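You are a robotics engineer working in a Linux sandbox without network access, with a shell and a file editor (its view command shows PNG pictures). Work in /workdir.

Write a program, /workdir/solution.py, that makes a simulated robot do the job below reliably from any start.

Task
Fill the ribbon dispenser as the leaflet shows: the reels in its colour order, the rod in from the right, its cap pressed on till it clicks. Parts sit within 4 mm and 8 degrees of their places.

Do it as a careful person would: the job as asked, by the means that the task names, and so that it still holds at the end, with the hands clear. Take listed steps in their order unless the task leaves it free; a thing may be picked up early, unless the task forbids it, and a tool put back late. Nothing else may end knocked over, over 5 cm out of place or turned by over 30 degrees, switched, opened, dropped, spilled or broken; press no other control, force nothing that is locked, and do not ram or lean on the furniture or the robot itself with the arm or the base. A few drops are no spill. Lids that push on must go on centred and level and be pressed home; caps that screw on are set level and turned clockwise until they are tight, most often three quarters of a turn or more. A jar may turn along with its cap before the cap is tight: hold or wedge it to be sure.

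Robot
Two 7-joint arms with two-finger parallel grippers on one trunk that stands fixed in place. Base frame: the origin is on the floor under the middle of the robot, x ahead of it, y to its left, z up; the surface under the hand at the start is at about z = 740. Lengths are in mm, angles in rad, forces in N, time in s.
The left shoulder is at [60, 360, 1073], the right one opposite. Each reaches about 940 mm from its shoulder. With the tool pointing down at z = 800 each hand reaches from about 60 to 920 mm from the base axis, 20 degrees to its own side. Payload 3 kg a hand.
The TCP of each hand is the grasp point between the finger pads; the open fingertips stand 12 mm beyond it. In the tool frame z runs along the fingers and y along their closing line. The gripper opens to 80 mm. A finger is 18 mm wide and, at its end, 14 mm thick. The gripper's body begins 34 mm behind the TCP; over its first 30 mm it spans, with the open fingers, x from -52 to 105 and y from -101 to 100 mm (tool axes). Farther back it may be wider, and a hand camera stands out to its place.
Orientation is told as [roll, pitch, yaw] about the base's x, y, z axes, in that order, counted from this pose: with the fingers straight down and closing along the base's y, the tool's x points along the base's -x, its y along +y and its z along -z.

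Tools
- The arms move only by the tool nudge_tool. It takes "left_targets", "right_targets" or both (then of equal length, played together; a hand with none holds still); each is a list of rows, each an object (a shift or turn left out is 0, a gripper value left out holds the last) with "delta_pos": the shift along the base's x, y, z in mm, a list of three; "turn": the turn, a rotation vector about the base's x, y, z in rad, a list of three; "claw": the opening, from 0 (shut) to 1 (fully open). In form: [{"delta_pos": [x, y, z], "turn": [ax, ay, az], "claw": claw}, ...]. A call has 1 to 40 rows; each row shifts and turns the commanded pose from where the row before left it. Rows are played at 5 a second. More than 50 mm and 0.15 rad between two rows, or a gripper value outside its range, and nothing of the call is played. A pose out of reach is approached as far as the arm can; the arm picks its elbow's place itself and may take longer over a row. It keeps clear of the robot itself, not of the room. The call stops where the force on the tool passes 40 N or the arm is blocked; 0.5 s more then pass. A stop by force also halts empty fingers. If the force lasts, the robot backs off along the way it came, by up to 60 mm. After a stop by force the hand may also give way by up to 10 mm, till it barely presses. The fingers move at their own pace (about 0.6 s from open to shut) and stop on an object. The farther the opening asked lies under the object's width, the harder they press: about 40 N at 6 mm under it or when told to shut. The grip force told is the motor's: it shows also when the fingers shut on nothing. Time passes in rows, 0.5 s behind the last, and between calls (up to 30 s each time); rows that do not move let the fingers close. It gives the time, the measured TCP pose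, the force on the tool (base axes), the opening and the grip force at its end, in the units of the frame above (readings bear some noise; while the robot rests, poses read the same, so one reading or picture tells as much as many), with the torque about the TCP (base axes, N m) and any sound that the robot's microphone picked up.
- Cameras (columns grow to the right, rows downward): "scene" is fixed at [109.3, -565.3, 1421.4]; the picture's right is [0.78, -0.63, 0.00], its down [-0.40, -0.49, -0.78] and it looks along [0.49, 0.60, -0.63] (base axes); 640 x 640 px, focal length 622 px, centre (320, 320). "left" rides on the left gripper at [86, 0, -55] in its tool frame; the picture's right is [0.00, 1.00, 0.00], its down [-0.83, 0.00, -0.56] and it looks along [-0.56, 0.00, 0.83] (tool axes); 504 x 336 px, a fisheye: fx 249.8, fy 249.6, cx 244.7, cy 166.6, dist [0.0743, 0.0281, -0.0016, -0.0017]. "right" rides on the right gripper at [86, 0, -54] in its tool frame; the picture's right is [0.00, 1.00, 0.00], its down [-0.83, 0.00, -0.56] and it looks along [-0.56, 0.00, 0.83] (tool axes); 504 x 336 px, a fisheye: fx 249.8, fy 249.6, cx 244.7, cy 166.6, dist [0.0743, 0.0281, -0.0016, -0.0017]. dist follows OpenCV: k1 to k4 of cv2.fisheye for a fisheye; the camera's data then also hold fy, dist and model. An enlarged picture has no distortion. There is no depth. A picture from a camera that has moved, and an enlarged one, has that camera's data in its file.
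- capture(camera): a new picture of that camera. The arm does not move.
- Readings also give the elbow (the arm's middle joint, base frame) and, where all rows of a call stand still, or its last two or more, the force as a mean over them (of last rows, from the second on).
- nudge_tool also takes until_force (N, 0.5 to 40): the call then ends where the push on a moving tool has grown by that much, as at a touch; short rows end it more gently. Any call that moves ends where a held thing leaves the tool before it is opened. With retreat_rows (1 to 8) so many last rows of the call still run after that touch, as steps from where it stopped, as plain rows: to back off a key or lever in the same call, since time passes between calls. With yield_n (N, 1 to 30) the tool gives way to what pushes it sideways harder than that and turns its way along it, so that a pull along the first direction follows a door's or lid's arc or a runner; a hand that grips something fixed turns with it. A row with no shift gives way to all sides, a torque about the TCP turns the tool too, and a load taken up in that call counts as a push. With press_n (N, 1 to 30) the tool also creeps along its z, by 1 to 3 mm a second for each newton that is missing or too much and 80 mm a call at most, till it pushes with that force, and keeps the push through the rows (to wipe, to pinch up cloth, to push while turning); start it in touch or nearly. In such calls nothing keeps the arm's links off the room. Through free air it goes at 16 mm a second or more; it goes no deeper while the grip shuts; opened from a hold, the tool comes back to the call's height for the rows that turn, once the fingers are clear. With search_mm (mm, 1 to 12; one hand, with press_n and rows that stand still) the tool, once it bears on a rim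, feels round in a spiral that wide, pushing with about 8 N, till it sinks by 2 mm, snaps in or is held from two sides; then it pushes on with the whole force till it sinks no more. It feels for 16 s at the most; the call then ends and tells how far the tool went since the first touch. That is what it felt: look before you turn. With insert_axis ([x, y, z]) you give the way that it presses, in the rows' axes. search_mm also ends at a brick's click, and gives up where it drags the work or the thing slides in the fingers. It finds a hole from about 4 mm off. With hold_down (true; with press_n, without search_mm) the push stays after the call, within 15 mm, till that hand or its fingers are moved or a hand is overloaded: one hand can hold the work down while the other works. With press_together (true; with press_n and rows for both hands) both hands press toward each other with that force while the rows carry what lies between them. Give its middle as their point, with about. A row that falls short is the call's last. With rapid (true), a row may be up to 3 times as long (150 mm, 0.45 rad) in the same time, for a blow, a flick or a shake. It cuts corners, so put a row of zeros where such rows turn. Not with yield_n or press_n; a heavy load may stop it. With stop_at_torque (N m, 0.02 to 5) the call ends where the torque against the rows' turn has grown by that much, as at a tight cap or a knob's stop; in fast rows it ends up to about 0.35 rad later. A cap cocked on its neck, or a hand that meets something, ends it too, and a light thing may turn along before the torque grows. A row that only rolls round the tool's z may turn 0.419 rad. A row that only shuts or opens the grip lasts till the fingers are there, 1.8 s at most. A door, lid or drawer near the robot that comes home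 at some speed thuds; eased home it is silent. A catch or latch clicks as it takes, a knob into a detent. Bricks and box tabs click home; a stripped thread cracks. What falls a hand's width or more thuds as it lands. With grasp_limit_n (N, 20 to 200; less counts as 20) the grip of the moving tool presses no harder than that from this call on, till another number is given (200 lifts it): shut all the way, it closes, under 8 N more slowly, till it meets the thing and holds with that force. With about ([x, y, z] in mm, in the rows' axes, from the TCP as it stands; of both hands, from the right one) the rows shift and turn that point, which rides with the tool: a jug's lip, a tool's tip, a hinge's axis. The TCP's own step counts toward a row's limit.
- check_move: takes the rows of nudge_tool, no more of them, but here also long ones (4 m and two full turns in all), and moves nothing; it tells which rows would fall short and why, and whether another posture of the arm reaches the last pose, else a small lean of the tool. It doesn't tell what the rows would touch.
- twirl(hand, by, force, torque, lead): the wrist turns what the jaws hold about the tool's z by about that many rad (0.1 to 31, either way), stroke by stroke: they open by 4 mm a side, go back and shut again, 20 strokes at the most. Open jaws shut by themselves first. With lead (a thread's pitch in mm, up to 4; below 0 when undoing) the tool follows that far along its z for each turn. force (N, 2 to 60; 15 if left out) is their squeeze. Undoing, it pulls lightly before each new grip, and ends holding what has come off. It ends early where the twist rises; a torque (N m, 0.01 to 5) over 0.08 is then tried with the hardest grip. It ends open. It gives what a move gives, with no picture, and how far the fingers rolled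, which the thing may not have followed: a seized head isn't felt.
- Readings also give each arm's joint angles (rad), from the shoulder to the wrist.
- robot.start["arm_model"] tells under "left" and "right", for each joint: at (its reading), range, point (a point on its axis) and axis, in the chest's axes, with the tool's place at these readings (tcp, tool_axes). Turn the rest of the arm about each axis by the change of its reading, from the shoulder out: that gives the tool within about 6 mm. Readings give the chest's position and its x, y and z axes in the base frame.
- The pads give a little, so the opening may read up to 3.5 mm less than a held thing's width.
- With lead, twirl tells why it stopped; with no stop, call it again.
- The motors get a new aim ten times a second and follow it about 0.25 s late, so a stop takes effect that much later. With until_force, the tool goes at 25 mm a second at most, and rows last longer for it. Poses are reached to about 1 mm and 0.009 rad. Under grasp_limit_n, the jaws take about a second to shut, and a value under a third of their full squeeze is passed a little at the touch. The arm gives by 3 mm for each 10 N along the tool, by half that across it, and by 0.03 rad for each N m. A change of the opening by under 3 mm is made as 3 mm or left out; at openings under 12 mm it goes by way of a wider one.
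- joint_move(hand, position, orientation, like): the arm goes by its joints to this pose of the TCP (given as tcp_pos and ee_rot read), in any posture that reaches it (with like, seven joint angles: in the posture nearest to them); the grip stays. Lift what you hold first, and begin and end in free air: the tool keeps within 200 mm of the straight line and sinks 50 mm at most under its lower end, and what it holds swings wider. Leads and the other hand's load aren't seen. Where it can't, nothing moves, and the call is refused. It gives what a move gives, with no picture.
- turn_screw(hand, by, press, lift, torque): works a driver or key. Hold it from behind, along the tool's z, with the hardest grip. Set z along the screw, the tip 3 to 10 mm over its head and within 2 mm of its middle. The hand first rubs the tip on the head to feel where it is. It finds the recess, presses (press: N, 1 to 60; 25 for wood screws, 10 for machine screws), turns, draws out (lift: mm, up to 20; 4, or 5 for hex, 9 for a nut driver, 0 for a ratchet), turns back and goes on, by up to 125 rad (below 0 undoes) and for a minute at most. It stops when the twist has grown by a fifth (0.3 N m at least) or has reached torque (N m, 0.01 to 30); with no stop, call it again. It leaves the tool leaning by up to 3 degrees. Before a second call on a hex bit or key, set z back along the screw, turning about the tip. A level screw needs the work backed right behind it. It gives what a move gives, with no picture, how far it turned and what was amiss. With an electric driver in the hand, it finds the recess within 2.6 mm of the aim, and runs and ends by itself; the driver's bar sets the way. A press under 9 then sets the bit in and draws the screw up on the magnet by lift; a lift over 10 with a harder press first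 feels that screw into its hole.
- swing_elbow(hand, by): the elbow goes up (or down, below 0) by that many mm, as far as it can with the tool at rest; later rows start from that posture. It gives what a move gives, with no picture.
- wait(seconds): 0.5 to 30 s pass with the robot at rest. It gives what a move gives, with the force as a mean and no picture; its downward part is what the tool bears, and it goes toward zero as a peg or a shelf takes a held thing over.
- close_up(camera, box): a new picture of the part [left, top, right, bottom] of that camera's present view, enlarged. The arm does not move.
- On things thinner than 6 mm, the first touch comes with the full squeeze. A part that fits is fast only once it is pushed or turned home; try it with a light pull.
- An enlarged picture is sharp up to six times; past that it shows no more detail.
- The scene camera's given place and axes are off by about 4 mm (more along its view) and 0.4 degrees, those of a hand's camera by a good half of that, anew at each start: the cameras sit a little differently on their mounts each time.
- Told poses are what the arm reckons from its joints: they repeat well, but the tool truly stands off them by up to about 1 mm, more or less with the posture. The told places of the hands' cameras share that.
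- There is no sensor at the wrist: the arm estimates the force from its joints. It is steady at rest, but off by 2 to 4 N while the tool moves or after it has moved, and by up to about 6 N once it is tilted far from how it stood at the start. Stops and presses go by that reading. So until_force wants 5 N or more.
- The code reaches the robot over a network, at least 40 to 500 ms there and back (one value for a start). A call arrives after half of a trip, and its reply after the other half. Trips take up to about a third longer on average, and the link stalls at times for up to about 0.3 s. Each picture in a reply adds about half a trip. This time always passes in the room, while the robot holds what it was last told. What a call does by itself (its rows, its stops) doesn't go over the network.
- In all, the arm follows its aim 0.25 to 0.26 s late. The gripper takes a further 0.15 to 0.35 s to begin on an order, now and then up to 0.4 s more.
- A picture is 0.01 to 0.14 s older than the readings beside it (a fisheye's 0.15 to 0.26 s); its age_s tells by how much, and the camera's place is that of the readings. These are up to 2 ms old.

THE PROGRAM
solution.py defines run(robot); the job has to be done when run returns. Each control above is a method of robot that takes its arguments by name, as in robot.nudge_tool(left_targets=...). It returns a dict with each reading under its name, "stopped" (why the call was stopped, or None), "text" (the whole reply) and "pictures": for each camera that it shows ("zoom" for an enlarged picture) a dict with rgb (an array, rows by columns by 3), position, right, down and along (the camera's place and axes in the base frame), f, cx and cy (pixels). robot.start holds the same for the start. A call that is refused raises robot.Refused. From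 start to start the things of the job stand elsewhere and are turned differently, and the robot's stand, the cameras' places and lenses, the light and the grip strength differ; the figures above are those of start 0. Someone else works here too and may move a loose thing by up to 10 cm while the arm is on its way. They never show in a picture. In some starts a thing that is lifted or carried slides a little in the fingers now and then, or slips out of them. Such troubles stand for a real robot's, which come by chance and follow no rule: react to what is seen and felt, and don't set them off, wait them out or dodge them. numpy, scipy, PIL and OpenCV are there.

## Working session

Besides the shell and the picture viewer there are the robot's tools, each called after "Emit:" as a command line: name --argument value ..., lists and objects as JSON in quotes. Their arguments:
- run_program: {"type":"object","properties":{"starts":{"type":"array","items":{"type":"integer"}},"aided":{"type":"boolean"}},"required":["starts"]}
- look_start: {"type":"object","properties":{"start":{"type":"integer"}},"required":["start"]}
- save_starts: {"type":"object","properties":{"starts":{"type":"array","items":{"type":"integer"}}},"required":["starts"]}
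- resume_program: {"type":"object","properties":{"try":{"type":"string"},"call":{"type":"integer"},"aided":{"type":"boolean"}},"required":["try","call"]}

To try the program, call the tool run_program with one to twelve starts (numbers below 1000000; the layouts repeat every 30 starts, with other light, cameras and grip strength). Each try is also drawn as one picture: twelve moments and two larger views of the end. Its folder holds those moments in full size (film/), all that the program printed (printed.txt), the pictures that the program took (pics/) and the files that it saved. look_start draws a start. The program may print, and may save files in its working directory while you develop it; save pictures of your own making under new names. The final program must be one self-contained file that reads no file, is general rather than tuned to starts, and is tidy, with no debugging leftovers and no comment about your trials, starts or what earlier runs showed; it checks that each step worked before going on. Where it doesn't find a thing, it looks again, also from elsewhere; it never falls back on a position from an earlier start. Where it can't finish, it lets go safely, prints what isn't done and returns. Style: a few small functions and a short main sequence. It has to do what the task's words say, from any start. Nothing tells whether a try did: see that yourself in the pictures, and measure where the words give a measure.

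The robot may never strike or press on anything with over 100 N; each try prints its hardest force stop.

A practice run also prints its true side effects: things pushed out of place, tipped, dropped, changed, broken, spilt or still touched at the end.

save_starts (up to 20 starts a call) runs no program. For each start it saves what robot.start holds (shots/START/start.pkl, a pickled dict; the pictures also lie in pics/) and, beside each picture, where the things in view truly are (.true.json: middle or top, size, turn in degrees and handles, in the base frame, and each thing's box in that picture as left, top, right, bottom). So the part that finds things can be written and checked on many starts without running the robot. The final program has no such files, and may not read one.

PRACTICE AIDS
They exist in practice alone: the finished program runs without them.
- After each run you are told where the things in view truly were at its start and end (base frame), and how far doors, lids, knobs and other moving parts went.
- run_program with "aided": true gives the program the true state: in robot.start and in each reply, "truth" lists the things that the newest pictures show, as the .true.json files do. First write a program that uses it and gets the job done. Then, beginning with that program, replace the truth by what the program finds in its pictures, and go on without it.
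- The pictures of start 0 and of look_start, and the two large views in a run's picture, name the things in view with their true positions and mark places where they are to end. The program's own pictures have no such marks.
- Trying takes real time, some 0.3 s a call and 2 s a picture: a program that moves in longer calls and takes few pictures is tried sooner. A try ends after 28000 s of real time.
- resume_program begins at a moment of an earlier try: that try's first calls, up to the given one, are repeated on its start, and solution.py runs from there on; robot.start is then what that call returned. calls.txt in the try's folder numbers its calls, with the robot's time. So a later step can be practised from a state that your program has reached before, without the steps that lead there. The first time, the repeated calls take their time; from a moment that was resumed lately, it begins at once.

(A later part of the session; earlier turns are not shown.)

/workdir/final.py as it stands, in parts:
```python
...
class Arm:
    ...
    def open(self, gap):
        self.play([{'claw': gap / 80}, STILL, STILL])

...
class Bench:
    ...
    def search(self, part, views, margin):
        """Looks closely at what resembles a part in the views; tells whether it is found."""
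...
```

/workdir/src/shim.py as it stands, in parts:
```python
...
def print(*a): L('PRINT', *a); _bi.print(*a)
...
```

Emit:
run_program --starts '[2,13,15,18,20,23,24,27,28,11,26,29]' --aided true

```text
start 2: the program ran to its end; ended at 952 s after 544 calls; force stops 0; side effects: none; picture: runs/022_start2/film.png
truly, at the start (base frame, mm): divider middle [535.0, 305.0, 771.0], turned -90.0 degrees; divider middle [535.0, 263.0, 771.0], turned -90.0 degrees; divider middle [535.0, 221.0, 771.0], turned -90.0 degrees; divider middle [535.0, 179.0, 771.0], turned -90.0 degrees; ribbon reel middle [735.0, -245.0, 758.0], turned -90.0 degrees; ribbon reel middle [727.0, 281.0, 758.0], turned 73.0 degrees; ribbon reel middle [654.0, 373.0, 758.0], turned 113.0 degrees; ribbon reel middle [699.0, -160.0, 758.0], turned 178.0 degrees; ribbon reel middle [747.0, 369.0, 758.0], turned 18.0 degrees; wooden rod middle [535.0, -173.0, 764.0], turned -86.0 degrees; end cap middle [598.0, 140.0, 757.0], turned -74.0 degrees; ribbon dispenser board middle [620.0, 25.0, 752.0], turned -90.0 degrees; ribbon dispenser middle [660.0, 25.0, 775.0], turned -90.0 degrees
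truly, at the end (base frame, mm): divider middle [661.0, -16.0, 777.0], turned -90.0 degrees; divider middle [660.0, 11.0, 777.0], turned -90.0 degrees; divider middle [660.0, 38.0, 777.0], turned -90.0 degrees; divider middle [660.0, 66.0, 777.0], turned -90.0 degrees; ribbon reel middle [659.0, 79.0, 782.0], turned -180.0 degrees; ribbon reel middle [662.0, 52.0, 782.0], turned -180.0 degrees; ribbon reel middle [660.0, 25.0, 782.0], turned 0.0 degrees; ribbon reel middle [662.0, -3.0, 782.0], turned 0.0 degrees; ribbon reel middle [660.0, -30.0, 782.0], turned -179.0 degrees; wooden rod middle [660.0, 22.0, 781.0], turned 1.0 degrees; end cap middle [660.0, 109.0, 781.0], turned 0.0 degrees
The dispenser is filled: red, yellow, green, blue, pink

start 13: the program ran to its end; ended at 871 s after 536 calls; force stops 0; side effects: none; picture: runs/022_start13/film.png
truly, at the start (base frame, mm): divider middle [535.0, 305.0, 771.0], turned -90.0 degrees; divider middle [535.0, 263.0, 771.0], turned -90.0 degrees; divider middle [535.0, 221.0, 771.0], turned -90.0 degrees; divider middle [535.0, 179.0, 771.0], turned -90.0 degrees; ribbon reel middle [735.0, -245.0, 758.0], turned -90.0 degrees; ribbon reel middle [756.0, 191.0, 758.0], turned 171.0 degrees; ribbon reel middle [635.0, 285.0, 758.0], turned -90.0 degrees; ribbon reel middle [740.0, -165.0, 758.0], turned 81.0 degrees; ribbon reel middle [739.0, 354.0, 758.0], turned -56.0 degrees; wooden rod middle [535.0, -173.0, 764.0], turned -86.0 degrees; end cap middle [479.0, 60.0, 757.0], turned 27.0 degrees; ribbon dispenser board middle [620.0, 25.0, 752.0], turned -90.0 degrees; ribbon dispenser middle [660.0, 25.0, 775.0], turned -90.0 degrees
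truly, at the end (base frame, mm): divider middle [660.0, -18.0, 777.0], turned -90.0 degrees; divider middle [661.0, 10.0, 777.0], turned -90.0 degrees; divider middle [660.0, 37.0, 777.0], turned -90.0 degrees; divider middle [660.0, 65.0, 777.0], turned -90.0 degrees; ribbon reel middle [659.0, 79.0, 782.0], turned 180.0 degrees; ribbon reel middle [658.0, 51.0, 782.0], turned -180.0 degrees; ribbon reel middle [661.0, 24.0, 782.0], turned 0.0 degrees; ribbon reel middle [661.0, -5.0, 782.0], turned 0.0 degrees; ribbon reel middle [659.0, -31.0, 782.0], turned -1.0 degrees; wooden rod middle [660.0, 20.0, 781.0], turned 180.0 degrees; end cap middle [660.0, 108.0, 781.0], turned -180.0 degrees
The dispenser is filled: red, yellow, green, blue, pink

start 15: the program ran to its end; ended at 885 s after 494 calls; force stops 0; side effects: none; picture: runs/022_start15/film.png
truly, at the start (base frame, mm): divider middle [435.0, 205.0, 771.0], turned -90.0 degrees; divider middle [435.0, 163.0, 771.0], turned -90.0 degrees; divider middle [435.0, 121.0, 771.0], turned -90.0 degrees; divider middle [435.0, 79.0, 771.0], turned -90.0 degrees; ribbon reel middle [742.0, -304.0, 750.0], turned 119.0 degrees; ribbon reel middle [625.0, 95.0, 758.0], turned -90.0 degrees; ribbon reel middle [544.0, 193.0, 758.0], turned 73.0 degrees; ribbon reel middle [597.0, -232.0, 758.0], turned 116.0 degrees; ribbon reel middle [632.0, 248.0, 758.0], turned -96.0 degrees; wooden rod middle [435.0, -273.0, 764.0], turned -87.0 degrees; end cap middle [423.0, -23.0, 757.0], turned -166.0 degrees; ribbon dispenser middle [560.0, -75.0, 775.0], turned -90.0 degrees; ribbon dispenser board middle [520.0, -75.0, 752.0], turned -90.0 degrees; ribbon dispenser leaflet middle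 [835.0, -13.0, 873.0], turned -88.0 degrees
truly, at the end (base frame, mm): divider middle [560.0, -117.0, 777.0], turned -90.0 degrees; divider middle [560.0, -90.0, 777.0], turned -90.0 degrees; divider middle [560.0, -62.0, 777.0], turned -90.0 degrees; divider middle [560.0, -34.0, 777.0], turned -90.0 degrees; ribbon reel middle [561.0, -20.0, 782.0], turned 0.0 degrees; ribbon reel middle [559.0, -48.0, 782.0], turned 0.0 degrees; ribbon reel middle [559.0, -77.0, 782.0], turned -1.0 degrees; ribbon reel middle [597.0, -232.0, 758.0], turned 116.0 degrees; ribbon reel middle [632.0, 248.0, 758.0], turned -96.0 degrees; wooden rod middle [435.0, -273.0, 764.0], turned -85.0 degrees; end cap middle [423.0, -23.0, 757.0], turned -166.0 degrees; ribbon dispenser leaflet middle [835.0, -13.0, 873.0], turned -88.0 degrees
Mishap: the divider slipped from the fingers
Mishap: there is no way to take the green reel

start 18: the program ran to its end; ended at 936 s after 571 calls; force stops 0; side effects: none; picture: runs/022_start18/film.png
truly, at the start (base frame, mm): divider middle [385.0, 255.0, 771.0], turned -90.0 degrees; divider middle [385.0, 213.0, 771.0], turned -90.0 degrees; divider middle [385.0, 171.0, 771.0], turned -90.0 degrees; divider middle [385.0, 129.0, 771.0], turned -90.0 degrees; ribbon reel middle [572.0, -277.0, 758.0], turned -84.0 degrees; ribbon reel middle [579.0, 128.0, 758.0], turned 101.0 degrees; ribbon reel middle [485.0, 235.0, 758.0], turned -90.0 degrees; ribbon reel middle [537.0, -156.0, 758.0], turned -39.0 degrees; ribbon reel middle [600.0, 322.0, 758.0], turned -28.0 degrees; wooden rod middle [385.0, -223.0, 764.0], turned -86.0 degrees; end cap middle [397.0, 92.0, 757.0], turned 119.0 degrees; ribbon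 dispenser middle [510.0, -25.0, 775.0], turned -90.0 degrees; ribbon dispenser board middle [470.0, -25.0, 752.0], turned -90.0 degrees; ribbon dispenser leaflet middle [746.0, -13.0, 873.0], turned -92.0 degrees
truly, at the end (base frame, mm): divider middle [511.0, -66.0, 777.0], turned -90.0 degrees; divider middle [511.0, -38.0, 777.0], turned -89.0 degrees; divider middle [510.0, -11.0, 777.0], turned -89.0 degrees; divider middle [511.0, 17.0, 777.0], turned -89.0 degrees; ribbon reel middle [511.0, 30.0, 782.0], turned -179.0 degrees; ribbon reel middle [512.0, 2.0, 782.0], turned -180.0 degrees; ribbon reel middle [509.0, -24.0, 782.0], turned -180.0 degrees; ribbon reel middle [512.0, -53.0, 782.0], turned 180.0 degrees; ribbon reel middle [512.0, -80.0, 782.0], turned 0.0 degrees; wooden rod middle [511.0, -28.0, 781.0], turned 153.0 degrees; end cap middle [510.0, 60.0, 781.0], turned -179.0 degrees
Mishap: the red reel has moved
The dispenser is filled: red, yellow, green, blue, pink

start 20: the program ran to its end; ended at 991 s after 582 calls; force stops 0; side effects: none; picture: runs/022_start20/film.png
truly, at the start (base frame, mm): divider middle [535.0, 205.0, 771.0], turned -90.0 degrees; divider middle [535.0, 163.0, 771.0], turned -90.0 degrees; divider middle [535.0, 121.0, 771.0], turned -90.0 degrees; divider middle [535.0, 79.0, 771.0], turned -90.0 degrees; ribbon reel middle [735.0, -345.0, 758.0], turned -90.0 degrees; ribbon reel middle [752.0, 93.0, 758.0], turned 127.0 degrees; ribbon reel middle [615.0, 204.0, 758.0], turned 6.0 degrees; ribbon reel middle [731.0, -222.0, 758.0], turned 84.0 degrees; ribbon reel middle [776.0, 211.0, 757.0], turned 93.0 degrees; wooden rod middle [535.0, -273.0, 764.0], turned -85.0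 degrees; end cap middle [499.0, -96.0, 757.0], turned -25.0 degrees; ribbon dispenser middle [660.0, -75.0, 775.0], turned -90.0 degrees; ribbon dispenser board middle [620.0, -75.0, 752.0], turned -90.0 degrees
truly, at the end (base frame, mm): divider middle [658.0, -115.0, 777.0], turned -91.0 degrees; divider middle [659.0, -88.0, 777.0], turned -91.0 degrees; divider middle [660.0, -60.0, 777.0], turned -91.0 degrees; divider middle [660.0, -32.0, 777.0], turned -91.0 degrees; ribbon reel middle [661.0, -18.0, 782.0], turned 178.0 degrees; ribbon reel middle [659.0, -46.0, 782.0], turned 179.0 degrees; ribbon reel middle [660.0, -73.0, 782.0], turned 179.0 degrees; ribbon reel middle [660.0, -102.0, 782.0], turned -1.0 degrees; ribbon reel middle [658.0, -128.0, 782.0], turned 178.0 degrees; wooden rod middle [660.0, -77.0, 781.0], turned -1.0 degrees; end cap middle [662.0, 11.0, 781.0], turned -1.0 degrees
Mishap: the yellow reel slipped from the fingers
The dispenser is filled: red, yellow, green, blue, pink

start 23: the program ran to its end; ended at 909 s after 563 calls; force stops 0; side effects: none; picture: runs/022_start23/film.png
truly, at the start (base frame, mm): divider middle [435.0, 255.0, 771.0], turned -90.0 degrees; divider middle [435.0, 213.0, 771.0], turned -90.0 degrees; divider middle [435.0, 171.0, 771.0], turned -90.0 degrees; divider middle [435.0, 129.0, 771.0], turned -90.0 degrees; ribbon reel middle [635.0, -295.0, 758.0], turned -90.0 degrees; ribbon reel middle [650.0, 119.0, 758.0], turned -30.0 degrees; ribbon reel middle [535.0, 279.0, 758.0], turned 170.0 degrees; ribbon reel middle [608.0, -168.0, 758.0], turned 145.0 degrees; ribbon reel middle [658.0, 304.0, 758.0], turned 36.0 degrees; wooden rod middle [435.0,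 -223.0, 764.0], turned -86.0 degrees; end cap middle [408.0, -30.0, 757.0], turned 150.0 degrees; ribbon dispenser middle [560.0, -25.0, 775.0], turned -90.0 degrees; ribbon dispenser board middle [520.0, -25.0, 752.0], turned -90.0 degrees; ribbon dispenser leaflet middle [830.0, -57.0, 873.0], turned -94.0 degrees
truly, at the end (base frame, mm): divider middle [564.0, -65.0, 777.0], turned -88.0 degrees; divider middle [563.0, -37.0, 777.0], turned -88.0 degrees; divider middle [563.0, -10.0, 777.0], turned -88.0 degrees; divider middle [562.0, 18.0, 777.0], turned -88.0 degrees; ribbon reel middle [561.0, 32.0, 782.0], turned -178.0 degrees; ribbon reel middle [561.0, 5.0, 782.0], turned 1.0 degrees; ribbon reel middle [564.0, -24.0, 782.0], turned -178.0 degrees; ribbon reel middle [562.0, -51.0, 782.0], turned 2.0 degrees; ribbon reel middle [564.0, -78.0, 782.0], turned -179.0 degrees; wooden rod middle [563.0, -27.0, 781.0], turned 18.0 degrees; end cap middle [560.0, 61.0, 781.0], turned -178.0 degrees
Mishap: the blue reel does not sit in the fingers as it should
The dispenser is filled: red, yellow, green, blue, pink

start 24: the program ran to its end; ended at 1162 s after 683 calls; force stops 0; side effects: none; picture: runs/022_start24/film.png
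truly, at the start (base frame, mm): divider middle [485.0, 205.0, 771.0], turned -90.0 degrees; divider middle [485.0, 163.0, 771.0], turned -90.0 degrees; divider middle [485.0, 121.0, 771.0], turned -90.0 degrees; divider middle [485.0, 79.0, 771.0], turned -90.0 degrees; ribbon reel middle [657.0, -340.0, 758.0], turned -180.0 degrees; ribbon reel middle [686.0, 71.0, 758.0], turned 75.0 degrees; ribbon reel middle [589.0, 227.0, 758.0], turned 67.0 degrees; ribbon reel middle [664.0, -216.0, 758.0], turned 160.0 degrees; ribbon reel middle [713.0, 241.0, 758.0], turned 87.0 degrees; wooden rod middle [485.0, -273.0, 764.0], turned -86.0 degrees; end cap middle [455.0, 36.0, 757.0], turned 116.0 degrees; ribbon dispenser middle [610.0, -75.0, 775.0], turned -90.0 degrees; ribbon dispenser board middle [570.0, -75.0, 752.0], turned -90.0 degrees; ribbon dispenser leaflet middle [863.0, -156.0, 873.0], turned -91.0 degrees
truly, at the end (base frame, mm): divider middle [601.0, -94.0, 777.0], turned -91.0 degrees; divider middle [601.0, -66.0, 777.0], turned -91.0 degrees; divider middle [602.0, -39.0, 777.0], turned -91.0 degrees; divider middle [602.0, -11.0, 777.0], turned -91.0 degrees; ribbon reel middle [601.0, 4.0, 782.0], turned -1.0 degrees; ribbon reel middle [602.0, -24.0, 782.0], turned 179.0 degrees; ribbon reel middle [602.0, -52.0, 782.0], turned 179.0 degrees; ribbon reel middle [601.0, -81.0, 782.0], turned -1.0 degrees; ribbon reel middle [601.0, -109.0, 782.0], turned 179.0 degrees; wooden rod middle [601.0, -56.0, 781.0], turned 16.0 degrees; end cap middle [604.0, 32.0, 781.0], turned 179.0 degrees
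Mishap: the red reel has moved
Mishap: the blue reel slipped from the fingers
Mishap: stopped in row 3 (right hand): the held thing left the tool; the commanded pose is now the measured one
Mishap: the rod does not sit in the fingers as it should
While putting down: the rod has turned in the fingers
The dispenser is filled: red, yellow, green, blue, pink

start 27: the program ran to its end; ended at 872 s after 541 calls; force stops 0; side effects: none; picture: runs/022_start27/film.png
truly, at the start (base frame, mm): divider middle [435.0, 355.0, 771.0], turned -90.0 degrees; divider middle [435.0, 313.0, 771.0], turned -90.0 degrees; divider middle [435.0, 271.0, 771.0], turned -90.0 degrees; divider middle [435.0, 229.0, 771.0], turned -90.0 degrees; ribbon reel middle [685.0, -188.0, 755.0], turned 179.0 degrees; ribbon reel middle [630.0, 207.0, 758.0], turned 47.0 degrees; ribbon reel middle [535.0, 335.0, 758.0], turned -90.0 degrees; ribbon reel middle [613.0, -90.0, 758.0], turned -11.0 degrees; ribbon reel middle [622.0, 364.0, 758.0], turned -150.0 degrees; wooden rod middle [435.0, -123.0, 764.0], turned -86.0 degrees; end cap middle [490.0, -32.0, 757.0], turned 53.0 degrees; ribbon dispenser middle [560.0, 75.0, 775.0], turned -90.0 degrees; ribbon dispenser board middle [520.0, 75.0, 752.0], turned -90.0 degrees; ribbon dispenser leaflet middle [818.0, 201.0, 873.0], turned -97.0 degrees
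truly, at the end (base frame, mm): divider middle [563.0, 37.0, 777.0], turned -90.0 degrees; divider middle [562.0, 64.0, 777.0], turned -89.0 degrees; divider middle [562.0, 92.0, 777.0], turned -89.0 degrees; divider middle [562.0, 119.0, 777.0], turned -89.0 degrees; ribbon reel middle [563.0, 133.0, 782.0], turned -179.0 degrees; ribbon reel middle [563.0, 106.0, 782.0], turned 1.0 degrees; ribbon reel middle [560.0, 78.0, 782.0], turned -179.0 degrees; ribbon reel middle [564.0, 50.0, 782.0], turned -180.0 degrees; ribbon reel middle [562.0, 23.0, 782.0], turned 0.0 degrees; wooden rod middle [562.0, 75.0, 781.0], turned 10.0 degrees; end cap middle [561.0, 163.0, 781.0], turned -179.0 degrees; ribbon dispenser leaflet middle [818.0, 201.0, 873.0], turned -97.0 degrees
The dispenser is filled: red, yellow, green, blue, pink

start 28: the program ran to its end; ended at 896 s after 568 calls; force stops 0; side effects: none; picture: runs/022_start28/film.png
truly, at the start (base frame, mm): divider middle [385.0, 155.0, 771.0], turned -90.0 degrees; divider middle [385.0, 113.0, 771.0], turned -90.0 degrees; divider middle [385.0, 71.0, 771.0], turned -90.0 degrees; divider middle [385.0, 29.0, 771.0], turned -90.0 degrees; ribbon reel middle [546.0, -394.0, 758.0], turned 139.0 degrees; ribbon reel middle [556.0, 23.0, 758.0], turned 140.0 degrees; ribbon reel middle [492.0, 200.0, 758.0], turned 136.0 degrees; ribbon reel middle [585.0, -295.0, 758.0], turned -90.0 degrees; ribbon reel middle [616.0, 168.0, 758.0], turned 28.0 degrees; wooden rod middle [385.0, -323.0, 764.0], turned -86.0 degrees; end cap middle [385.0, -35.0, 757.0], turned -76.0 degrees; ribbon dispenser middle [510.0, -125.0, 775.0], turned -90.0 degrees; ribbon dispenser board middle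 [470.0, -125.0, 752.0], turned -90.0 degrees; ribbon dispenser leaflet middle [772.0, -118.0, 873.0], turned -81.0 degrees
truly, at the end (base frame, mm): divider middle [510.0, -164.0, 777.0], turned -90.0 degrees; divider middle [511.0, -136.0, 777.0], turned -90.0 degrees; divider middle [510.0, -109.0, 777.0], turned -90.0 degrees; divider middle [510.0, -81.0, 777.0], turned -90.0 degrees; ribbon reel middle [512.0, -67.0, 782.0], turned 0.0 degrees; ribbon reel middle [511.0, -94.0, 782.0], turned 0.0 degrees; ribbon reel middle [512.0, -122.0, 782.0], turned 180.0 degrees; ribbon reel middle [512.0, -150.0, 782.0], turned 180.0 degrees; ribbon reel middle [510.0, -177.0, 782.0], turned 180.0 degrees; wooden rod middle [510.0, -125.0, 781.0], turned 180.0 degrees; end cap middle [511.0, -38.0, 781.0], turned 0.0 degrees
Mishap: the rod has moved
While putting down: the cap has turned in the fingers
The dispenser is filled: red, yellow, green, blue, pink

start 11: the program ran to its end; ended at 909 s after 542 calls; force stops 0; side effects: none; picture: runs/022_start11/film.png
truly, at the start (base frame, mm): divider middle [435.0, 355.0, 771.0], turned -90.0 degrees; divider middle [435.0, 313.0, 771.0], turned -90.0 degrees; divider middle [435.0, 271.0, 771.0], turned -90.0 degrees; divider middle [435.0, 229.0, 771.0], turned -90.0 degrees; ribbon reel middle [612.0, -177.0, 758.0], turned -13.0 degrees; ribbon reel middle [588.0, 233.0, 758.0], turned 75.0 degrees; ribbon reel middle [554.0, 368.0, 758.0], turned -74.0 degrees; ribbon reel middle [627.0, -88.0, 758.0], turned 61.0 degrees; ribbon reel middle [642.0, 367.0, 758.0], turned 89.0 degrees; wooden rod middle [435.0, -123.0, 764.0], turned -86.0 degrees; end cap middle [437.0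, 23.0, 757.0], turned -91.0 degrees; ribbon dispenser middle [560.0, 75.0, 775.0], turned -90.0 degrees; ribbon dispenser board middle [520.0, 75.0, 752.0], turned -90.0 degrees; ribbon dispenser leaflet middle [839.0, 64.0, 873.0], turned -88.0 degrees
truly, at the end (base frame, mm): divider middle [562.0, 34.0, 777.0], turned -90.0 degrees; divider middle [562.0, 61.0, 777.0], turned -90.0 degrees; divider middle [562.0, 89.0, 777.0], turned -90.0 degrees; divider middle [562.0, 117.0, 777.0], turned -90.0 degrees; ribbon reel middle [561.0, 130.0, 782.0], turned 179.0 degrees; ribbon reel middle [564.0, 103.0, 782.0], turned 180.0 degrees; ribbon reel middle [562.0, 75.0, 782.0], turned 179.0 degrees; ribbon reel middle [560.0, 48.0, 782.0], turned 1.0 degrees; ribbon reel middle [561.0, 21.0, 782.0], turned 180.0 degrees; wooden rod middle [562.0, 72.0, 781.0], turned 67.0 degrees; end cap middle [563.0, 160.0, 781.0], turned 0.0 degrees
The dispenser is filled: red, yellow, green, blue, pink

start 26: the program ran to its end; ended at 1027 s after 560 calls; force stops 0; side effects: none; picture: runs/022_start26/film.png
truly, at the start (base frame, mm): divider middle [585.0, 355.0, 771.0], turned -90.0 degrees; divider middle [585.0, 313.0, 771.0], turned -90.0 degrees; divider middle [585.0, 271.0, 771.0], turned -90.0 degrees; divider middle [585.0, 229.0, 771.0], turned -90.0 degrees; ribbon reel middle [859.0, -178.0, 750.0], turned 7.0 degrees; ribbon reel middle [802.0, 200.0, 758.0], turned -163.0 degrees; ribbon reel middle [667.0, 407.0, 758.0], turned -173.0 degrees; ribbon reel middle [780.0, -57.0, 758.0], turned 101.0 degrees; ribbon reel middle [766.0, 408.0, 758.0], turned 141.0 degrees; wooden rod middle [585.0, -123.0, 764.0], turned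 -87.0 degrees; end cap middle [593.0, 169.0, 757.0], turned 150.0 degrees; ribbon dispenser middle [710.0, 75.0, 775.0], turned -90.0 degrees; ribbon dispenser board middle [670.0, 75.0, 752.0], turned -90.0 degrees
truly, at the end (base frame, mm): divider middle [710.0, 34.0, 777.0], turned -91.0 degrees; divider middle [710.0, 61.0, 777.0], turned -90.0 degrees; divider middle [710.0, 89.0, 777.0], turned -90.0 degrees; divider middle [711.0, 116.0, 777.0], turned -90.0 degrees; ribbon reel middle [711.0, 129.0, 782.0], turned -1.0 degrees; ribbon reel middle [711.0, 101.0, 782.0], turned 0.0 degrees; ribbon reel middle [711.0, 74.0, 782.0], turned 179.0 degrees; ribbon reel middle [708.0, 47.0, 782.0], turned -1.0 degrees; ribbon reel middle [710.0, 20.0, 782.0], turned -1.0 degrees; wooden rod middle [710.0, 72.0, 781.0], turned 163.0 degrees; end cap middle [711.0, 160.0, 781.0], turned 179.0 degrees
The dispenser is filled: red, yellow, green, blue, pink

start 29: the program ran to its end; ended at 946 s after 598 calls; force stops 0; side effects: none; picture: runs/022_start29/film.png
truly, at the start (base frame, mm): divider middle [585.0, 305.0, 771.0], turned -90.0 degrees; divider middle [585.0, 263.0, 771.0], turned -90.0 degrees; divider middle [585.0, 221.0, 771.0], turned -90.0 degrees; divider middle [585.0, 179.0, 771.0], turned -90.0 degrees; ribbon reel middle [815.0, -235.0, 758.0], turned 73.0 degrees; ribbon reel middle [754.0, 204.0, 758.0], turned 50.0 degrees; ribbon reel middle [685.0, 285.0, 758.0], turned -90.0 degrees; ribbon reel middle [805.0, -86.0, 758.0], turned 162.0 degrees; ribbon reel middle [735.0, 386.0, 756.0], turned 125.0 degrees; wooden rod middle [585.0, -173.0, 764.0], turned -86.0 degrees; end cap middle [546.0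, 8.0, 757.0], turned -107.0 degrees; ribbon dispenser board middle [670.0, 25.0, 752.0], turned -90.0 degrees; ribbon dispenser middle [710.0, 25.0, 775.0], turned -90.0 degrees
truly, at the end (base frame, mm): divider middle [716.0, -16.0, 777.0], turned -90.0 degrees; divider middle [716.0, 11.0, 777.0], turned -90.0 degrees; divider middle [716.0, 39.0, 777.0], turned -90.0 degrees; divider middle [717.0, 66.0, 777.0], turned -90.0 degrees; ribbon reel middle [716.0, 81.0, 782.0], turned 0.0 degrees; ribbon reel middle [715.0, 52.0, 782.0], turned 180.0 degrees; ribbon reel middle [717.0, 25.0, 782.0], turned 0.0 degrees; ribbon reel middle [715.0, -3.0, 782.0], turned 0.0 degrees; ribbon reel middle [714.0, -30.0, 782.0], turned 180.0 degrees; wooden rod middle [716.0, 22.0, 781.0], turned 0.0 degrees; end cap middle [716.0, 109.0, 781.0], turned 0.0 degrees
The dispenser is filled: red, yellow, green, blue, pink
```

```bash
cd /workdir && grep -n "Mishap\|MISHAP\|PLAN\|SEATED\|FALLEN\|heard\|END" runs/022_start15/log.txt | cut -c1-230 | tail -40; tail -30 runs/022_start15/log.txt | cut -c1-230
```

```text
65:[109 t184 cpu22] PLAN divider left hand [434.3  78.4 792.    0.   -0.1   0. ] to [559.1 -33.2 797.    0.3  -0.    0. ] final w 4
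81:[130 t220 cpu22] SEATED divider [-1.2 41.2 30.8  0.2  0.5  0.1] apart 1.5
82:[131 t220 cpu22] PLAN divider left hand [434.2 120.4 792.1   0.1  -0.1   0. ] to [559.  -62.5 797.5   0.1  -0.    0. ] final w 4
98:[151 t255 cpu23] SEATED divider [-1.  13.  30.5  0.2  0.2  0.1] apart 1.0
99:[152 t255 cpu23] PLAN divider left hand [434.2 162.3 792.1   0.   -0.    0. ] to [559.  -90.1 796.9   0.1  -0.    0. ] final w 4
106:[165 t278 cpu23] MISHAP in fit the divider slipped from the fingers
107:[165 t278 cpu23] PRINT Mishap: the divider slipped from the fingers
111:[188 t313 cpu42] FALLEN True [-109.2  142.2   25.7 -179.3    0.    -0.6] err [-0.7 -1.5  2.6] (y-89.0 t0)
113:[191 t339 cpu43] PLAN divider left hand [450.2  65.5 793.1   0.8  -0.    0. ] to [559.2 -90.3 796.9   0.1  -0.    0. ] final w 4
129:[215 t378 cpu43] SEATED divider [ -1.2 -14.3  31.    0.1   0.7   0.1] apart 1.8
130:[216 t378 cpu43] PLAN divider left hand [434.2 204.3 792.2   0.1   0.   -0. ] to [ 559.  -117.5  797.3    0.2   -0.     0. ] final w 4
146:[242 t421 cpu43] SEATED divider [ -1.2 -42.   30.6   0.4   0.5   0.1] apart 1.4
148:[245 t427 cpu43] PLAN red reel right hand [ 740.8 -304.1  757.     0.3  -28.    -0. ] to [ 623.2 -305.6  777.1  -60.    62.     0. ] regrasp w 56
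161:[262 t462 cpu44] PLAN red reel right hand [ 620.7 -298.9  804.7   29.9   -0.    -0. ] to [559.1 -21.2 810.3   0.1  -0.    0. ] final w 20
177:[289 t506 cpu44] SEATED red reel [ 0.3 56.  34.9 -0.1  0.   0.4] apart 1.2
179:[292 t511 cpu44] PLAN yellow reel left hand [623.   94.  765.4  15.7 -28.    0. ] to [583.2  85.6 777.1  60.   62.    0. ] regrasp w 56
193:[314 t554 cpu45] PLAN yellow reel left hand [577.6  80.6 805.  -29.7   0.   -0. ] to [560.  -48.  809.8   0.2  -0.    0. ] final w 20
209:[336 t590 cpu45] SEATED yellow reel [-1.4 27.3 34.4  0.4 -0.   0.3] apart 1.5
210:[337 t590 cpu46] PLAN green reel left hand [542.4 192.8 765.3 -30.  -28.    0. ] to [525.6 196.8 777.1 -30.   62.    0. ] regrasp w 56
223:[355 t623 cpu46] PLAN green reel left hand [519.2 201.4 802.   60.5  -0.    0. ] to [559.4 -76.5 810.    0.1  -0.    0. ] final w 20
242:[397 t697 cpu62] FALLEN False [-2.7 -2.  36.3 -0.6 -0.  -0.4] err [-2.1 -1.3  2.5] (y-1.0 t90)
243:[397 t697 cpu77] MISHAP in plan there is no way to take the green reel
244:[397 t697 cpu77] MISHAP in fit there is no way to take the green reel
245:[397 t697 cpu77] PRINT Mishap: there is no way to take the green reel
250:[422 t768 cpu93] FALLEN False [-3.  -2.7 36.5 -0.7 -0.  -0.4] err [-2.1 -1.3  2.5] (y-1.0 t90)
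262:[494 t884 cpu98] MISHAP in locate the green reel cannot be found
263:[494 t884 cpu98] MISHAP in fit the green reel cannot be found
264:[494 t884 cpu98] END real 910
[372 t660 cpu47] locate dispenser
[373 t660 cpu47] watch left ok pic 373 dispenser white q 0.92 at [559.6 -76.3 748.2   0.1  -0.    0. ] moved 0.4 err [-0.5 -0.3  0.2] (y-90.0 t0)
[373 t660 cpu47] locate green reel
[374 t660 cpu47] watch left ok pic 374 reel green q 0.50 at [556.8 -78.3 784.4  -0.5  -3.8  -0.4] moved 3.7 err [-2.2 -1.3  2.4] (y-1.0 t90)
[375 t660 cpu47] watch left ok pic 375 dispenser white q 0.92 at [559.6 -76.3 748.2   0.1  -0.    0. ] moved 0.0 err [-0.4 -0.3  0.2] (y-90.0 t0)
[380 t670 cpu47] untwist left [-0.466, 0.213, 1.108, 2.203, 0.164, 0.515, -0.833] [0.026, -0.192, 0.051, 2.429, 0.014, 0.904, 0.068] None
[394 t692 cpu47] untwist left [0.716, 0.377, 0.065, 1.693, -0.133, 1.061, 1.534] [0.054, -0.195, 0.023, 2.429, 0.003, 0.906, 0.075] None
[397 t697 cpu62] FALLEN False [-2.7 -2.  36.3 -0.6 -0.  -0.4] err [-2.1 -1.3  2.5] (y-1.0 t90)
[397 t697 cpu77] MISHAP in plan there is no way to take the green reel
[397 t697 cpu77] MISHAP in fit there is no way to take the green reel
[397 t697 cpu77] PRINT Mishap: there is no way to take the green reel
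[397 t697 cpu77] locate green reel
[400 t732 cpu77] watch right ok pic 400 dispenser white q 0.91 at [559.8 -75.7 748.    0.2   0.    0. ] moved 0.7 err [-0.1  0.3 -0. ] (y-90.0 t0)
[402 t737 cpu77] untwist right [0.871, 0.206, -0.396, 1.958, 0.101, 0.991, 0.428] [-0.103, -0.157, -0.145, 2.388, -0.021, 0.908, -0.23] None
[419 t763 cpu77] untwist left [1.087, 0.398, -0.365, 1.695, 0.058, 1.058, 1.422] [0.044, -0.197, 0.033, 2.435, 0.009, 0.899, 0.068] None
[422 t768 cpu93] FALLEN False [-3.  -2.7 36.5 -0.7 -0.  -0.4] err [-2.1 -1.3  2.5] (y-1.0 t90)
[434 t802 cpu93] untwist right [0.038, 0.126, 0.115, 2.051, -0.016, 0.969, 0.162] [-0.159, -0.154, -0.086, 2.386, -0.016, 0.913, -0.23] None
[439 t810 cpu94] untwist left [0.216, 0.244, 0.194, 1.887, -0.058, 1.018, 0.438] [0.038, -0.199, 0.04, 2.435, 0.01, 0.899, 0.07] None
[444 t817 cpu94] untwist right [-0.136, -0.445, -0.119, 2.665, -0.07, 0.918, -0.204] [-0.113, -0.155, -0.133, 2.388, -0.024, 0.906, -0.229] None
[449 t823 cpu94] untwist left [0.077, -0.475, 0.077, 2.684, 0.042, 0.937, 0.12] [0.038, -0.192, 0.04, 2.428, 0.01, 0.908, 0.072] None
[454 t830 cpu94] untwist right [-0.11, 0.15, -0.129, 2.014, 0.024, 0.979, -0.258] [-0.113, -0.157, -0.133, 2.389, -0.024, 0.906, -0.225] None
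[460 t837 cpu95] untwist left [0.012, 0.098, 0.014, 2.082, -0.002, 0.962, 0.028] [0.038, -0.195, 0.04, 2.431, 0.009, 0.902, 0.073] None
[471 t854 cpu96] untwist right [-0.051, 0.126, 0.204, 2.049, -0.035, 0.969, 0.168] [-0.136, -0.157, -0.11, 2.389, -0.026, 0.908, -0.232] None
[476 t862 cpu96] untwist left [0.209, 0.243, 0.199, 1.89, -0.054, 1.018, 0.435] [0.033, -0.192, 0.045, 2.428, 0.009, 0.908, 0.07] None
[481 t868 cpu97] untwist right [-0.147, -0.438, -0.106, 2.658, -0.052, 0.925, -0.213] [-0.129, -0.154, -0.119, 2.384, -0.019, 0.916, -0.236] None
[486 t874 cpu97] untwist left [0.073, -0.478, 0.079, 2.693, 0.051, 0.925, 0.119] [0.033, -0.194, 0.042, 2.429, 0.016, 0.904, 0.063] None
[491 t881 cpu97] untwist right [-0.124, 0.152, -0.113, 2.012, 0.017, 0.972, -0.248] [-0.127, -0.159, -0.119, 2.393, -0.026, 0.899, -0.229] None
[494 t884 cpu98] MISHAP in locate the green reel cannot be found
[494 t884 cpu98] MISHAP in fit the green reel cannot be found
[494 t884 cpu98] END real 910
```

View /workdir/runs/022_start15/film.png

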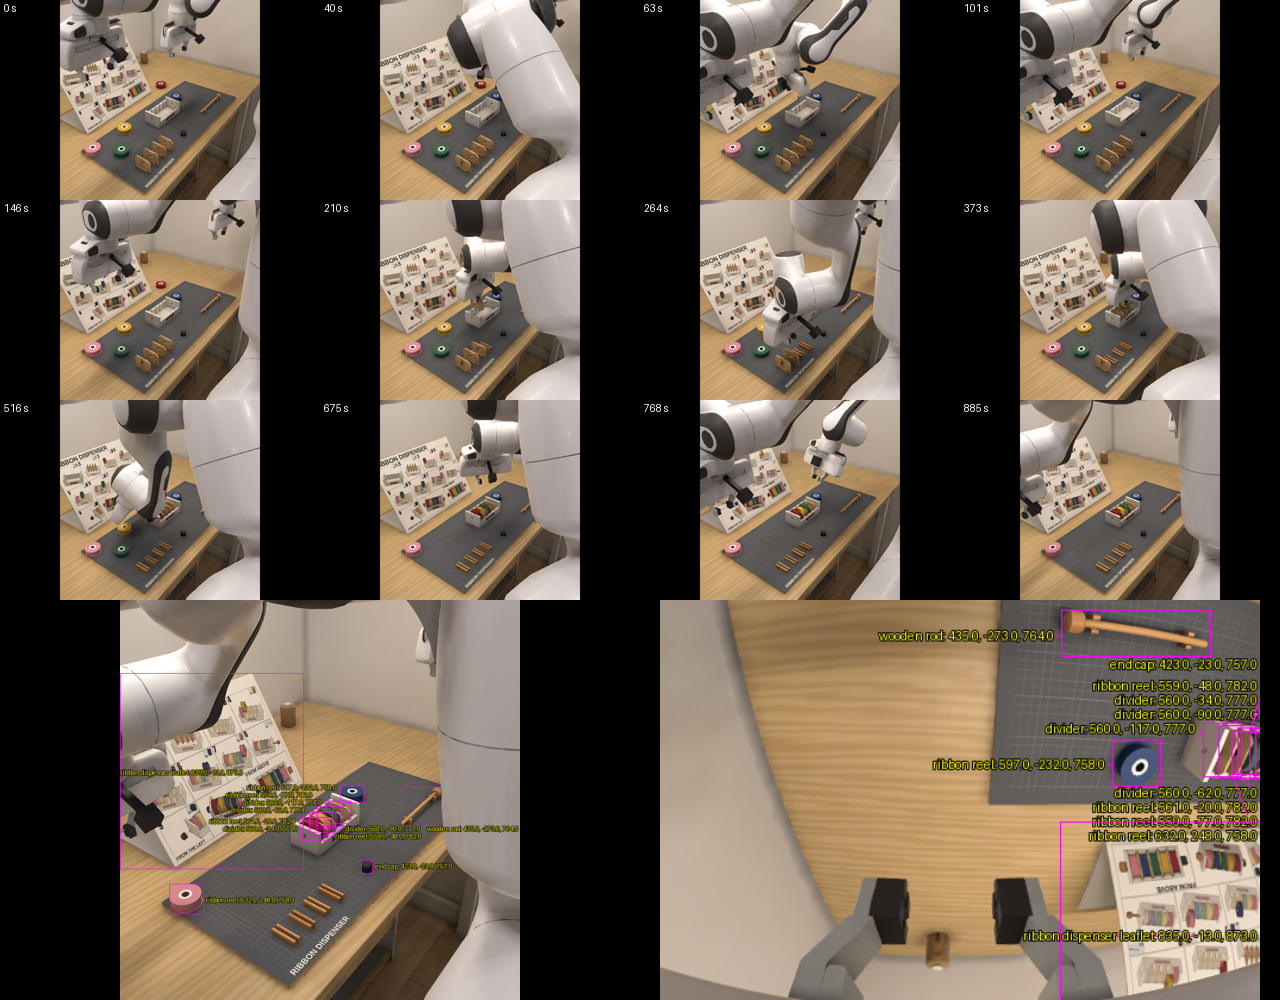

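```bash
cd /workdir && python ov.py 022_start15 374 336 289 && grep -n "pic 33[0-9]\|pic 28[0-9]\|pic 37[0-9]" runs/022_start15/log.txt | cut -c1-200; sed -n 224,236p runs/022_start15/log.txt | cut -c1-200
```

```text
174:[288 t506 cpu44] watch right ok pic 288 dispenser white q 0.92 at [560.1 -75.5 747.8   0.2  -0.    0. ] moved 0.4 err [ 0.1  0.5 -0.2] (y-90.0 t0)
176:[289 t506 cpu44] watch right ok pic 289 reel red q 0.70 at [560.2 -19.5 782.6   0.2   7.7   0.4] moved 1.2 err [-0.8  0.5  0.6] (y0.0 t90)
206:[335 t590 cpu45] watch left ok pic 335 dispenser white q 0.90 at [559.4 -76.5 748.    0.1  -0.    0. ] moved 0.5 err [-0.6 -0.5  0. ] (y-90.0 t0)
208:[336 t590 cpu45] watch left ok pic 336 reel yellow q 0.75 at [558.  -49.2 782.4   0.5  12.    0.3] moved 1.6 err [-1.  -1.2  0.4] (y0.0 t90)
236:[373 t660 cpu47] watch left ok pic 373 dispenser white q 0.92 at [559.6 -76.3 748.2   0.1  -0.    0. ] moved 0.4 err [-0.5 -0.3  0.2] (y-90.0 t0)
238:[374 t660 cpu47] watch left ok pic 374 reel green q 0.50 at [556.8 -78.3 784.4  -0.5  -3.8  -0.4] moved 3.7 err [-2.2 -1.3  2.4] (y-1.0 t90)
239:[375 t660 cpu47] watch left ok pic 375 dispenser white q 0.92 at [559.6 -76.3 748.2   0.1  -0.    0. ] moved 0.0 err [-0.4 -0.3  0.2] (y-90.0 t0)
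[358 t632 cpu47] watch left ok pic 358 reel green q 0.68 0.72 0.70 0.44 at [521.2 200.2 777.1  60.2 -26.5  -0. ] moved 3.9 err [-0.8 -0.8  1.1] (y60.0 t90)
[359 t633 cpu47]   aim [0.1 0.2 0.2] [-0.  -0.3 -0. ]
[360 t637 cpu47]   feel left 0.0 [ 0.1 -0.  -0.2] F [-0.8  0.5  2.4]
[361 t638 cpu47]   aim [ 0.1  0.2 -0.1] [ 0.1  0.4 -0.2]
[362 t640 cpu47] took green reel gap 19.6 [521.1 200.3 805.1  60.5   0.4  -0.2]
[365 t647 cpu47] watch left ok pic 365 dispenser white q 0.90 at [559.3 -76.6 748.3   0.   -0.    0. ] moved 0.3 err [-0.7 -0.6  0.3] (y-90.0 t0)
[366 t647 cpu47] hold pic 366 reel green q 0.48 0.47 0.47 0.47 at [559.5 -75.9 837.7   0.9   1.7   0.9] moved 4.6 err [-0.5 -0.9  3.7] (y0.0 t91)
[366 t647 cpu47]   grip [-0.2  0.6 32.3 -0.9  0.4 -1.3] gap 19.1
[368 t650 cpu47]   aim [ 0.1 -0.1 -0.1] [-0.1 -0.   0.2]
[369 t655 cpu47]   feel left 0.0 [ 0.1 -1.   1.4] F [-0.8  0.3  0.3]
[369 t655 cpu47] release [559.2 -77.  827.   -1.    0.4  -1.1] F [-0.8  0.3  0.3]
[372 t660 cpu47] locate dispenser
[373 t660 cpu47] watch left ok pic 373 dispenser white q 0.92 at [559.6 -76.3 748.2   0.1  -0.    0. ] moved 0.4 err [-0.5 -0.3  0.2] (y-90.0 t0)
```

View /workdir/v/m.png

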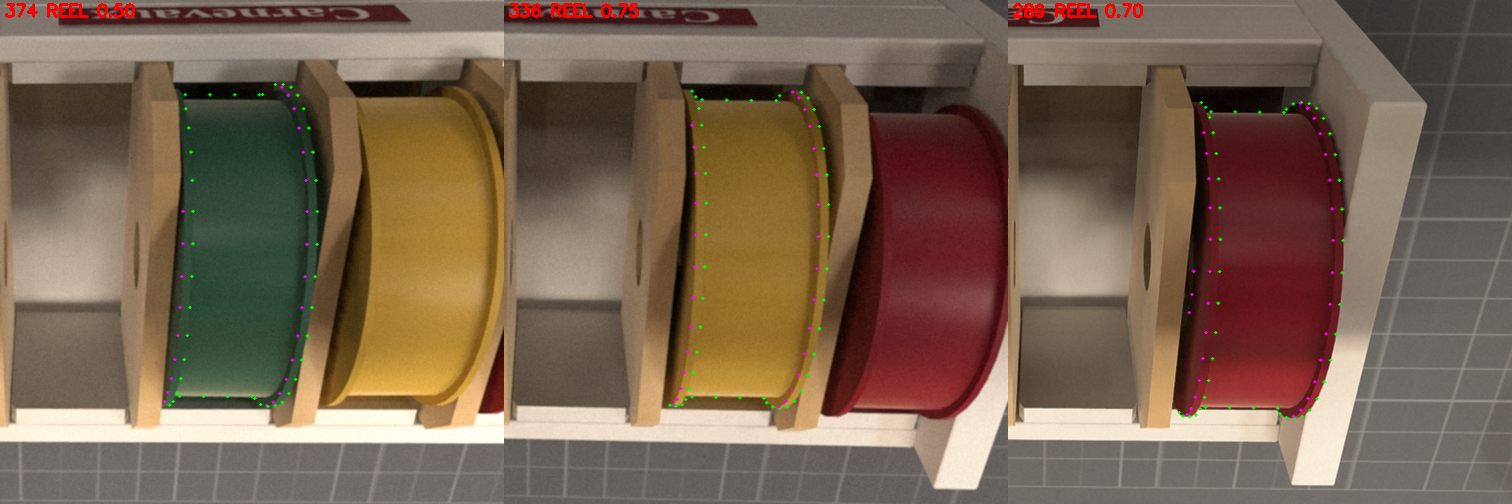

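```bash
cd /workdir && cat > t26.py <<'EOF'
import re,glob,sys,numpy as np
np.set_printoptions(precision=1,suppress=True,linewidth=200)
S={'divider':[(-.5,y,29.5) for y in (41.25,13.75,-13.75,-41.25)],'reel':[(0,y,34) for y in (55,27.5,0,-27.5,-55)],'rod':[(0,-84.1,34)]}
E={k:[] for k in S}
for g in sys.argv[1:]:
  for f in glob.glob(f'runs/{g}/log.txt'):
    for l in open(f):
        m=re.search(r'SEATED (?:\w+ )?(divider|reel|rod) \[(.*?)\]',l)
        if m:
            v=np.array(m[2].split(),float); s=min(S[m[1]],key=lambda s:abs(s[1]-v[1])); E[m[1]].append(np.r_[v[:3]-s,(v[3]+90)%180-90,(v[5]+90)%180-90])
for k,e in E.items():
    e=np.array(e); print(k,len(e),'\n mean',e.mean(0),'sd',e.std(0),'\n min',e.min(0),'max',e.max(0))
EOF
python t26.py '019*' '022*'; grep -n "Mishap\|MISHAP\|PLAN\|SEATED\|FALLEN\|heard\|END\|While\|hold pic\|grip \[" runs/022_start24/log.txt | cut -c1-230 | tail -52
```

```text
divider 90 
 mean [-0.5 -0.4  1.2  0.1  0. ] sd [0.5 0.2 0.2 0.2 0.1] 
 min [-1.5 -0.9  0.7 -0.5 -0.2] max [0.6 0.1 1.9 0.5 0.2]
reel 107 
 mean [-1.2 -0.4  0.9  0.1  0.1] sd [1.5 0.6 0.4 0.4 0.5] 
 min [-4.2 -1.9 -0.2 -0.9 -0.8] max [1.4 1.2 2.  1.  2.5]
rod 21 
 mean [ 0.1  0.3 -0.2  0.1  2. ] sd [0.3 0.1 0.4 0.1 0.2] 
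 min [-0.3  0.1 -0.7  0.   1.6] max [0.4 0.6 0.8 0.4 2.5]
207:[332 t572 cpu42] PLAN green reel left hand [588.7 226.7 764.8 -14.8 -28.   -0. ] to [583.2 225.6 777.1  60.   62.    0. ] regrasp w 56
213:[344 t597 cpu42] hold pic 344 reel green q 0.66 at [580.3 217.  796.8 -30.2   0.1  -1. ] moved 1.9 err [1.3 0.  2.8] (y149.0 t90)
214:[344 t597 cpu42]   grip [-0.4  7.8  0.4 89.6 60.9 -0.2] gap 54.9
221:[354 t614 cpu42] PLAN green reel left hand [576.9 221.9 803.9 -29.9  -5.   -0. ] to [601.7 -76.4 808.6   0.8 -20.    0. ] final w 20
228:[365 t635 cpu43] hold pic 365 reel green q 0.52 0.54 0.53 0.52 at [611.  -76.3 842.    1.2 -27.3   0.9] moved 0.7 err [ 2.  -0.3  0. ] (y-180.0 t89)
229:[365 t635 cpu43]   grip [ -9.4   0.7  26.6  -0.3 -20.2  -0.8] gap 19.2
237:[375 t650 cpu43] SEATED green reel [-0.5 -0.1 34.9 -0.5 -0.  -0.3] apart 1.2
239:[378 t656 cpu43] PLAN blue reel right hand [ 663.1 -216.4  765.1   60.2  -28.     0. ] to [ 623.2 -225.6  777.1  -60.    62.     0. ] regrasp w 56
245:[389 t683 cpu44] MISHAP in fit the blue reel slipped from the fingers
246:[389 t683 cpu44] PRINT Mishap: the blue reel slipped from the fingers
249:[391 t684 cpu44] MISHAP in find_fallen stopped in row 3 (right hand): the held thing left the tool; the commanded pose is now the measured one
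250:[391 t684 cpu44] MISHAP in locate stopped in row 3 (right hand): the held thing left the tool; the commanded pose is now the measured one
251:[391 t684 cpu44] MISHAP in fit stopped in row 3 (right hand): the held thing left the tool; the commanded pose is now the measured one
252:[391 t684 cpu44] PRINT Mishap: stopped in row 3 (right hand): the held thing left the tool; the commanded pose is now the measured one
256:[414 t721 cpu61] FALLEN True [  13.9 -144.8   27.8   32.9   57.6 -179.2] err [-0.2  0.6 -0.4] (y32.0 t90)
257:[415 t721 cpu61] PLAN blue reel right hand [ 622.8 -221.1  803.6   32.4   -2.4    0. ] to [ 609.5 -103.1  809.8    0.2   -0.     0. ] final w 20
264:[426 t758 cpu61] hold pic 426 reel blue q 0.49 0.50 0.49 0.49 at [ 609.4 -103.8  842.2    0.1  -16.6   -1.5] moved 1.3 err [-0.6  0.2  1.2] (y1.0 t89)
265:[426 t758 cpu61]   grip [ 0.2 -0.1 28.1  0.4 -0.   1.4] gap 19.5
273:[433 t769 cpu61] SEATED blue reel [ -2.6 -28.5  34.9   0.5  -0.    0.2] apart 2.8
275:[436 t774 cpu62] PLAN pink reel left hand [713.2 242.1 765.2   0.1 -28.   -0. ] to [643.2 225.6 777.1  60.   62.    0. ] regrasp w 56
281:[448 t799 cpu62] hold pic 448 reel pink q 0.72 at [640.4 217.5 797.1 -29.7   1.3  -0. ] moved 1.4 err [ 1.4 -0.5  3.1] (y150.0 t90)
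282:[448 t799 cpu62]   grip [-0.3  7.2 -0.5 89.2 62.   0.1] gap 55.1
288:[456 t813 cpu62] PLAN pink reel left hand [635.4 222.4 804.7 -30.2  -5.   -0. ] to [ 600.1 -130.4  808.6    0.1  -20.     0. ] final w 20
295:[470 t837 cpu62] hold pic 470 reel pink q 0.78 at [ 610.  -130.2  841.9    1.2    3.1    1.7] moved 0.9 err [ 1.  -0.2 -0.1] (y179.0 t88)
296:[470 t837 cpu62]   grip [ -9.1   0.8  26.9  -0.3 -19.9  -1.6] gap 19.5
304:[480 t853 cpu62] SEATED pink reel [ -1.4 -55.9  34.8  -0.2  -0.   -0.1] apart 1.6
306:[483 t858 cpu62] PLAN rod right hand [ 485.4 -361.9  765.   -89.9   45.    -0.1] to [ 611.7 -167.8  783.6  -89.2   45.     0. ] final w 22
313:[496 t882 cpu63] hold pic 496 rod wood q 0.78 at [ 611.9 -190.   842.1    0.3    0.4   -0.1] moved 1.2 err [-0.5 -0.  -0. ] (y6.0 t90)
314:[496 t882 cpu63]   grip [  0.5  -8.4   1.5 -89.3  45.1   0. ] gap 20.5
315:[499 t891 cpu63] hold pic 499 rod wood q 0.84 at [ 609.8 -344.5  782.     0.1   -0.3   -0.5] moved 0.7 err [-0.3  0.5 -0.7] (y25.0 t90)
316:[499 t891 cpu63]   grip [  0.5  -8.    1.1 -89.5  45.4   0. ] gap 20.5
352:[551 t950 cpu64] check_hold pic 551 rod wood q 0.23 0.29 0.28 0.25 at [ 606.1 -161.2  772.7   -0.5    0.2  -12.3] moved 9.3 err [  3.7  -3.  -27.6] (y-48.0 t89)
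353:[551 t950 cpu64] MISHAP in check_hold the rod does not sit in the fingers as it should
354:[551 t950 cpu64] MISHAP in fit the rod does not sit in the fingers as it should
355:[551 t950 cpu64] PRINT Mishap: the rod does not sit in the fingers as it should
364:[561 t974 cpu64] hold pic 561 rod wood q 0.86 at [ 602.4 -322.6  778.5  119.2    0.2    0.8] moved 4.9 err [-0.2 -0.2  0.5] (y95.0 t89)
365:[561 t974 cpu64]   grip [ -0.1  -8.6   1.5 -89.9  44.7   0. ] gap 20.5
366:[561 t974 cpu64] PRINT While putting down: the rod has turned in the fingers
373:[568 t985 cpu65] PLAN rod right hand [ 608.5 -318.6  764.3   29.1   45.    -0.3] to [ 606.  -146.9  783.8  -90.6   45.     0. ] final w 22
380:[581 t1007 cpu65] hold pic 581 rod wood q 0.90 at [ 606.  -168.4  842.7   -0.7    0.4   -4.1] moved 11.0 err [-0.2  0.4  0.9] (y138.0 t95)
381:[581 t1007 cpu65]   grip [  0.5  -8.1   3.5 -89.9  49.3   0. ] gap 20.3
382:[584 t1016 cpu65] hold pic 584 rod wood q 0.91 at [ 599.8 -324.4  781.9   -1.1   -0.2   -1.1] moved 3.5 err [-0.7 -0.4  0.3] (y170.0 t91)
383:[584 t1016 cpu65]   grip [  0.2  -8.2   3.6 -89.9  50.4   0. ] gap 20.5
427:[637 t1076 cpu66] SEATED rod [  0.4 -83.8  33.4  -0.    0.    1.6] apart 4.0
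429:[640 t1082 cpu66] PLAN cap left hand [454.4  36.6 765.2  44.  -29.    0. ] to [602.6  40.1 782.2  88.6  61.    0. ] final w 22
436:[653 t1105 cpu66] hold pic 653 cap black q 0.80 at [604.1  49.4 841.9  -1.2   0.6  -1.9] moved 2.7 err [ 2.1 -1.6  1.9] (y178.0 t90)
437:[653 t1105 cpu66]   grip [-0.4  9.4  0.9 90.5 58.8  0.7] gap 21.1
444:[666 t1128 cpu67] hold pic 666 cap black q 0.71 at [605.   50.9 783.5  -1.1   0.5  -0.2] moved 0.5 err [ 2.  -1.1  1.5] (y178.0 t88)
445:[666 t1128 cpu67]   grip [-0.5  9.4  1.4 90.6 58.7  0.7] gap 21.1
452:[672 t1141 cpu67] nudge_tool ['left_targets', 'right_targets'] heard: snap ('left', [606.6, 39.4, 784.3], [1.1, 12.8, -2.4], 21.1) ('right', [599.9, -144.7, 783.6], [0.7, -9.8, 0.2], 20.5)
459:[679 t1152 cpu67] SEATED cap [ 0.  84.1 34.  -0.  -0.   0. ] apart 0.0
463:[683 t1162 cpu67] END real 1288
```

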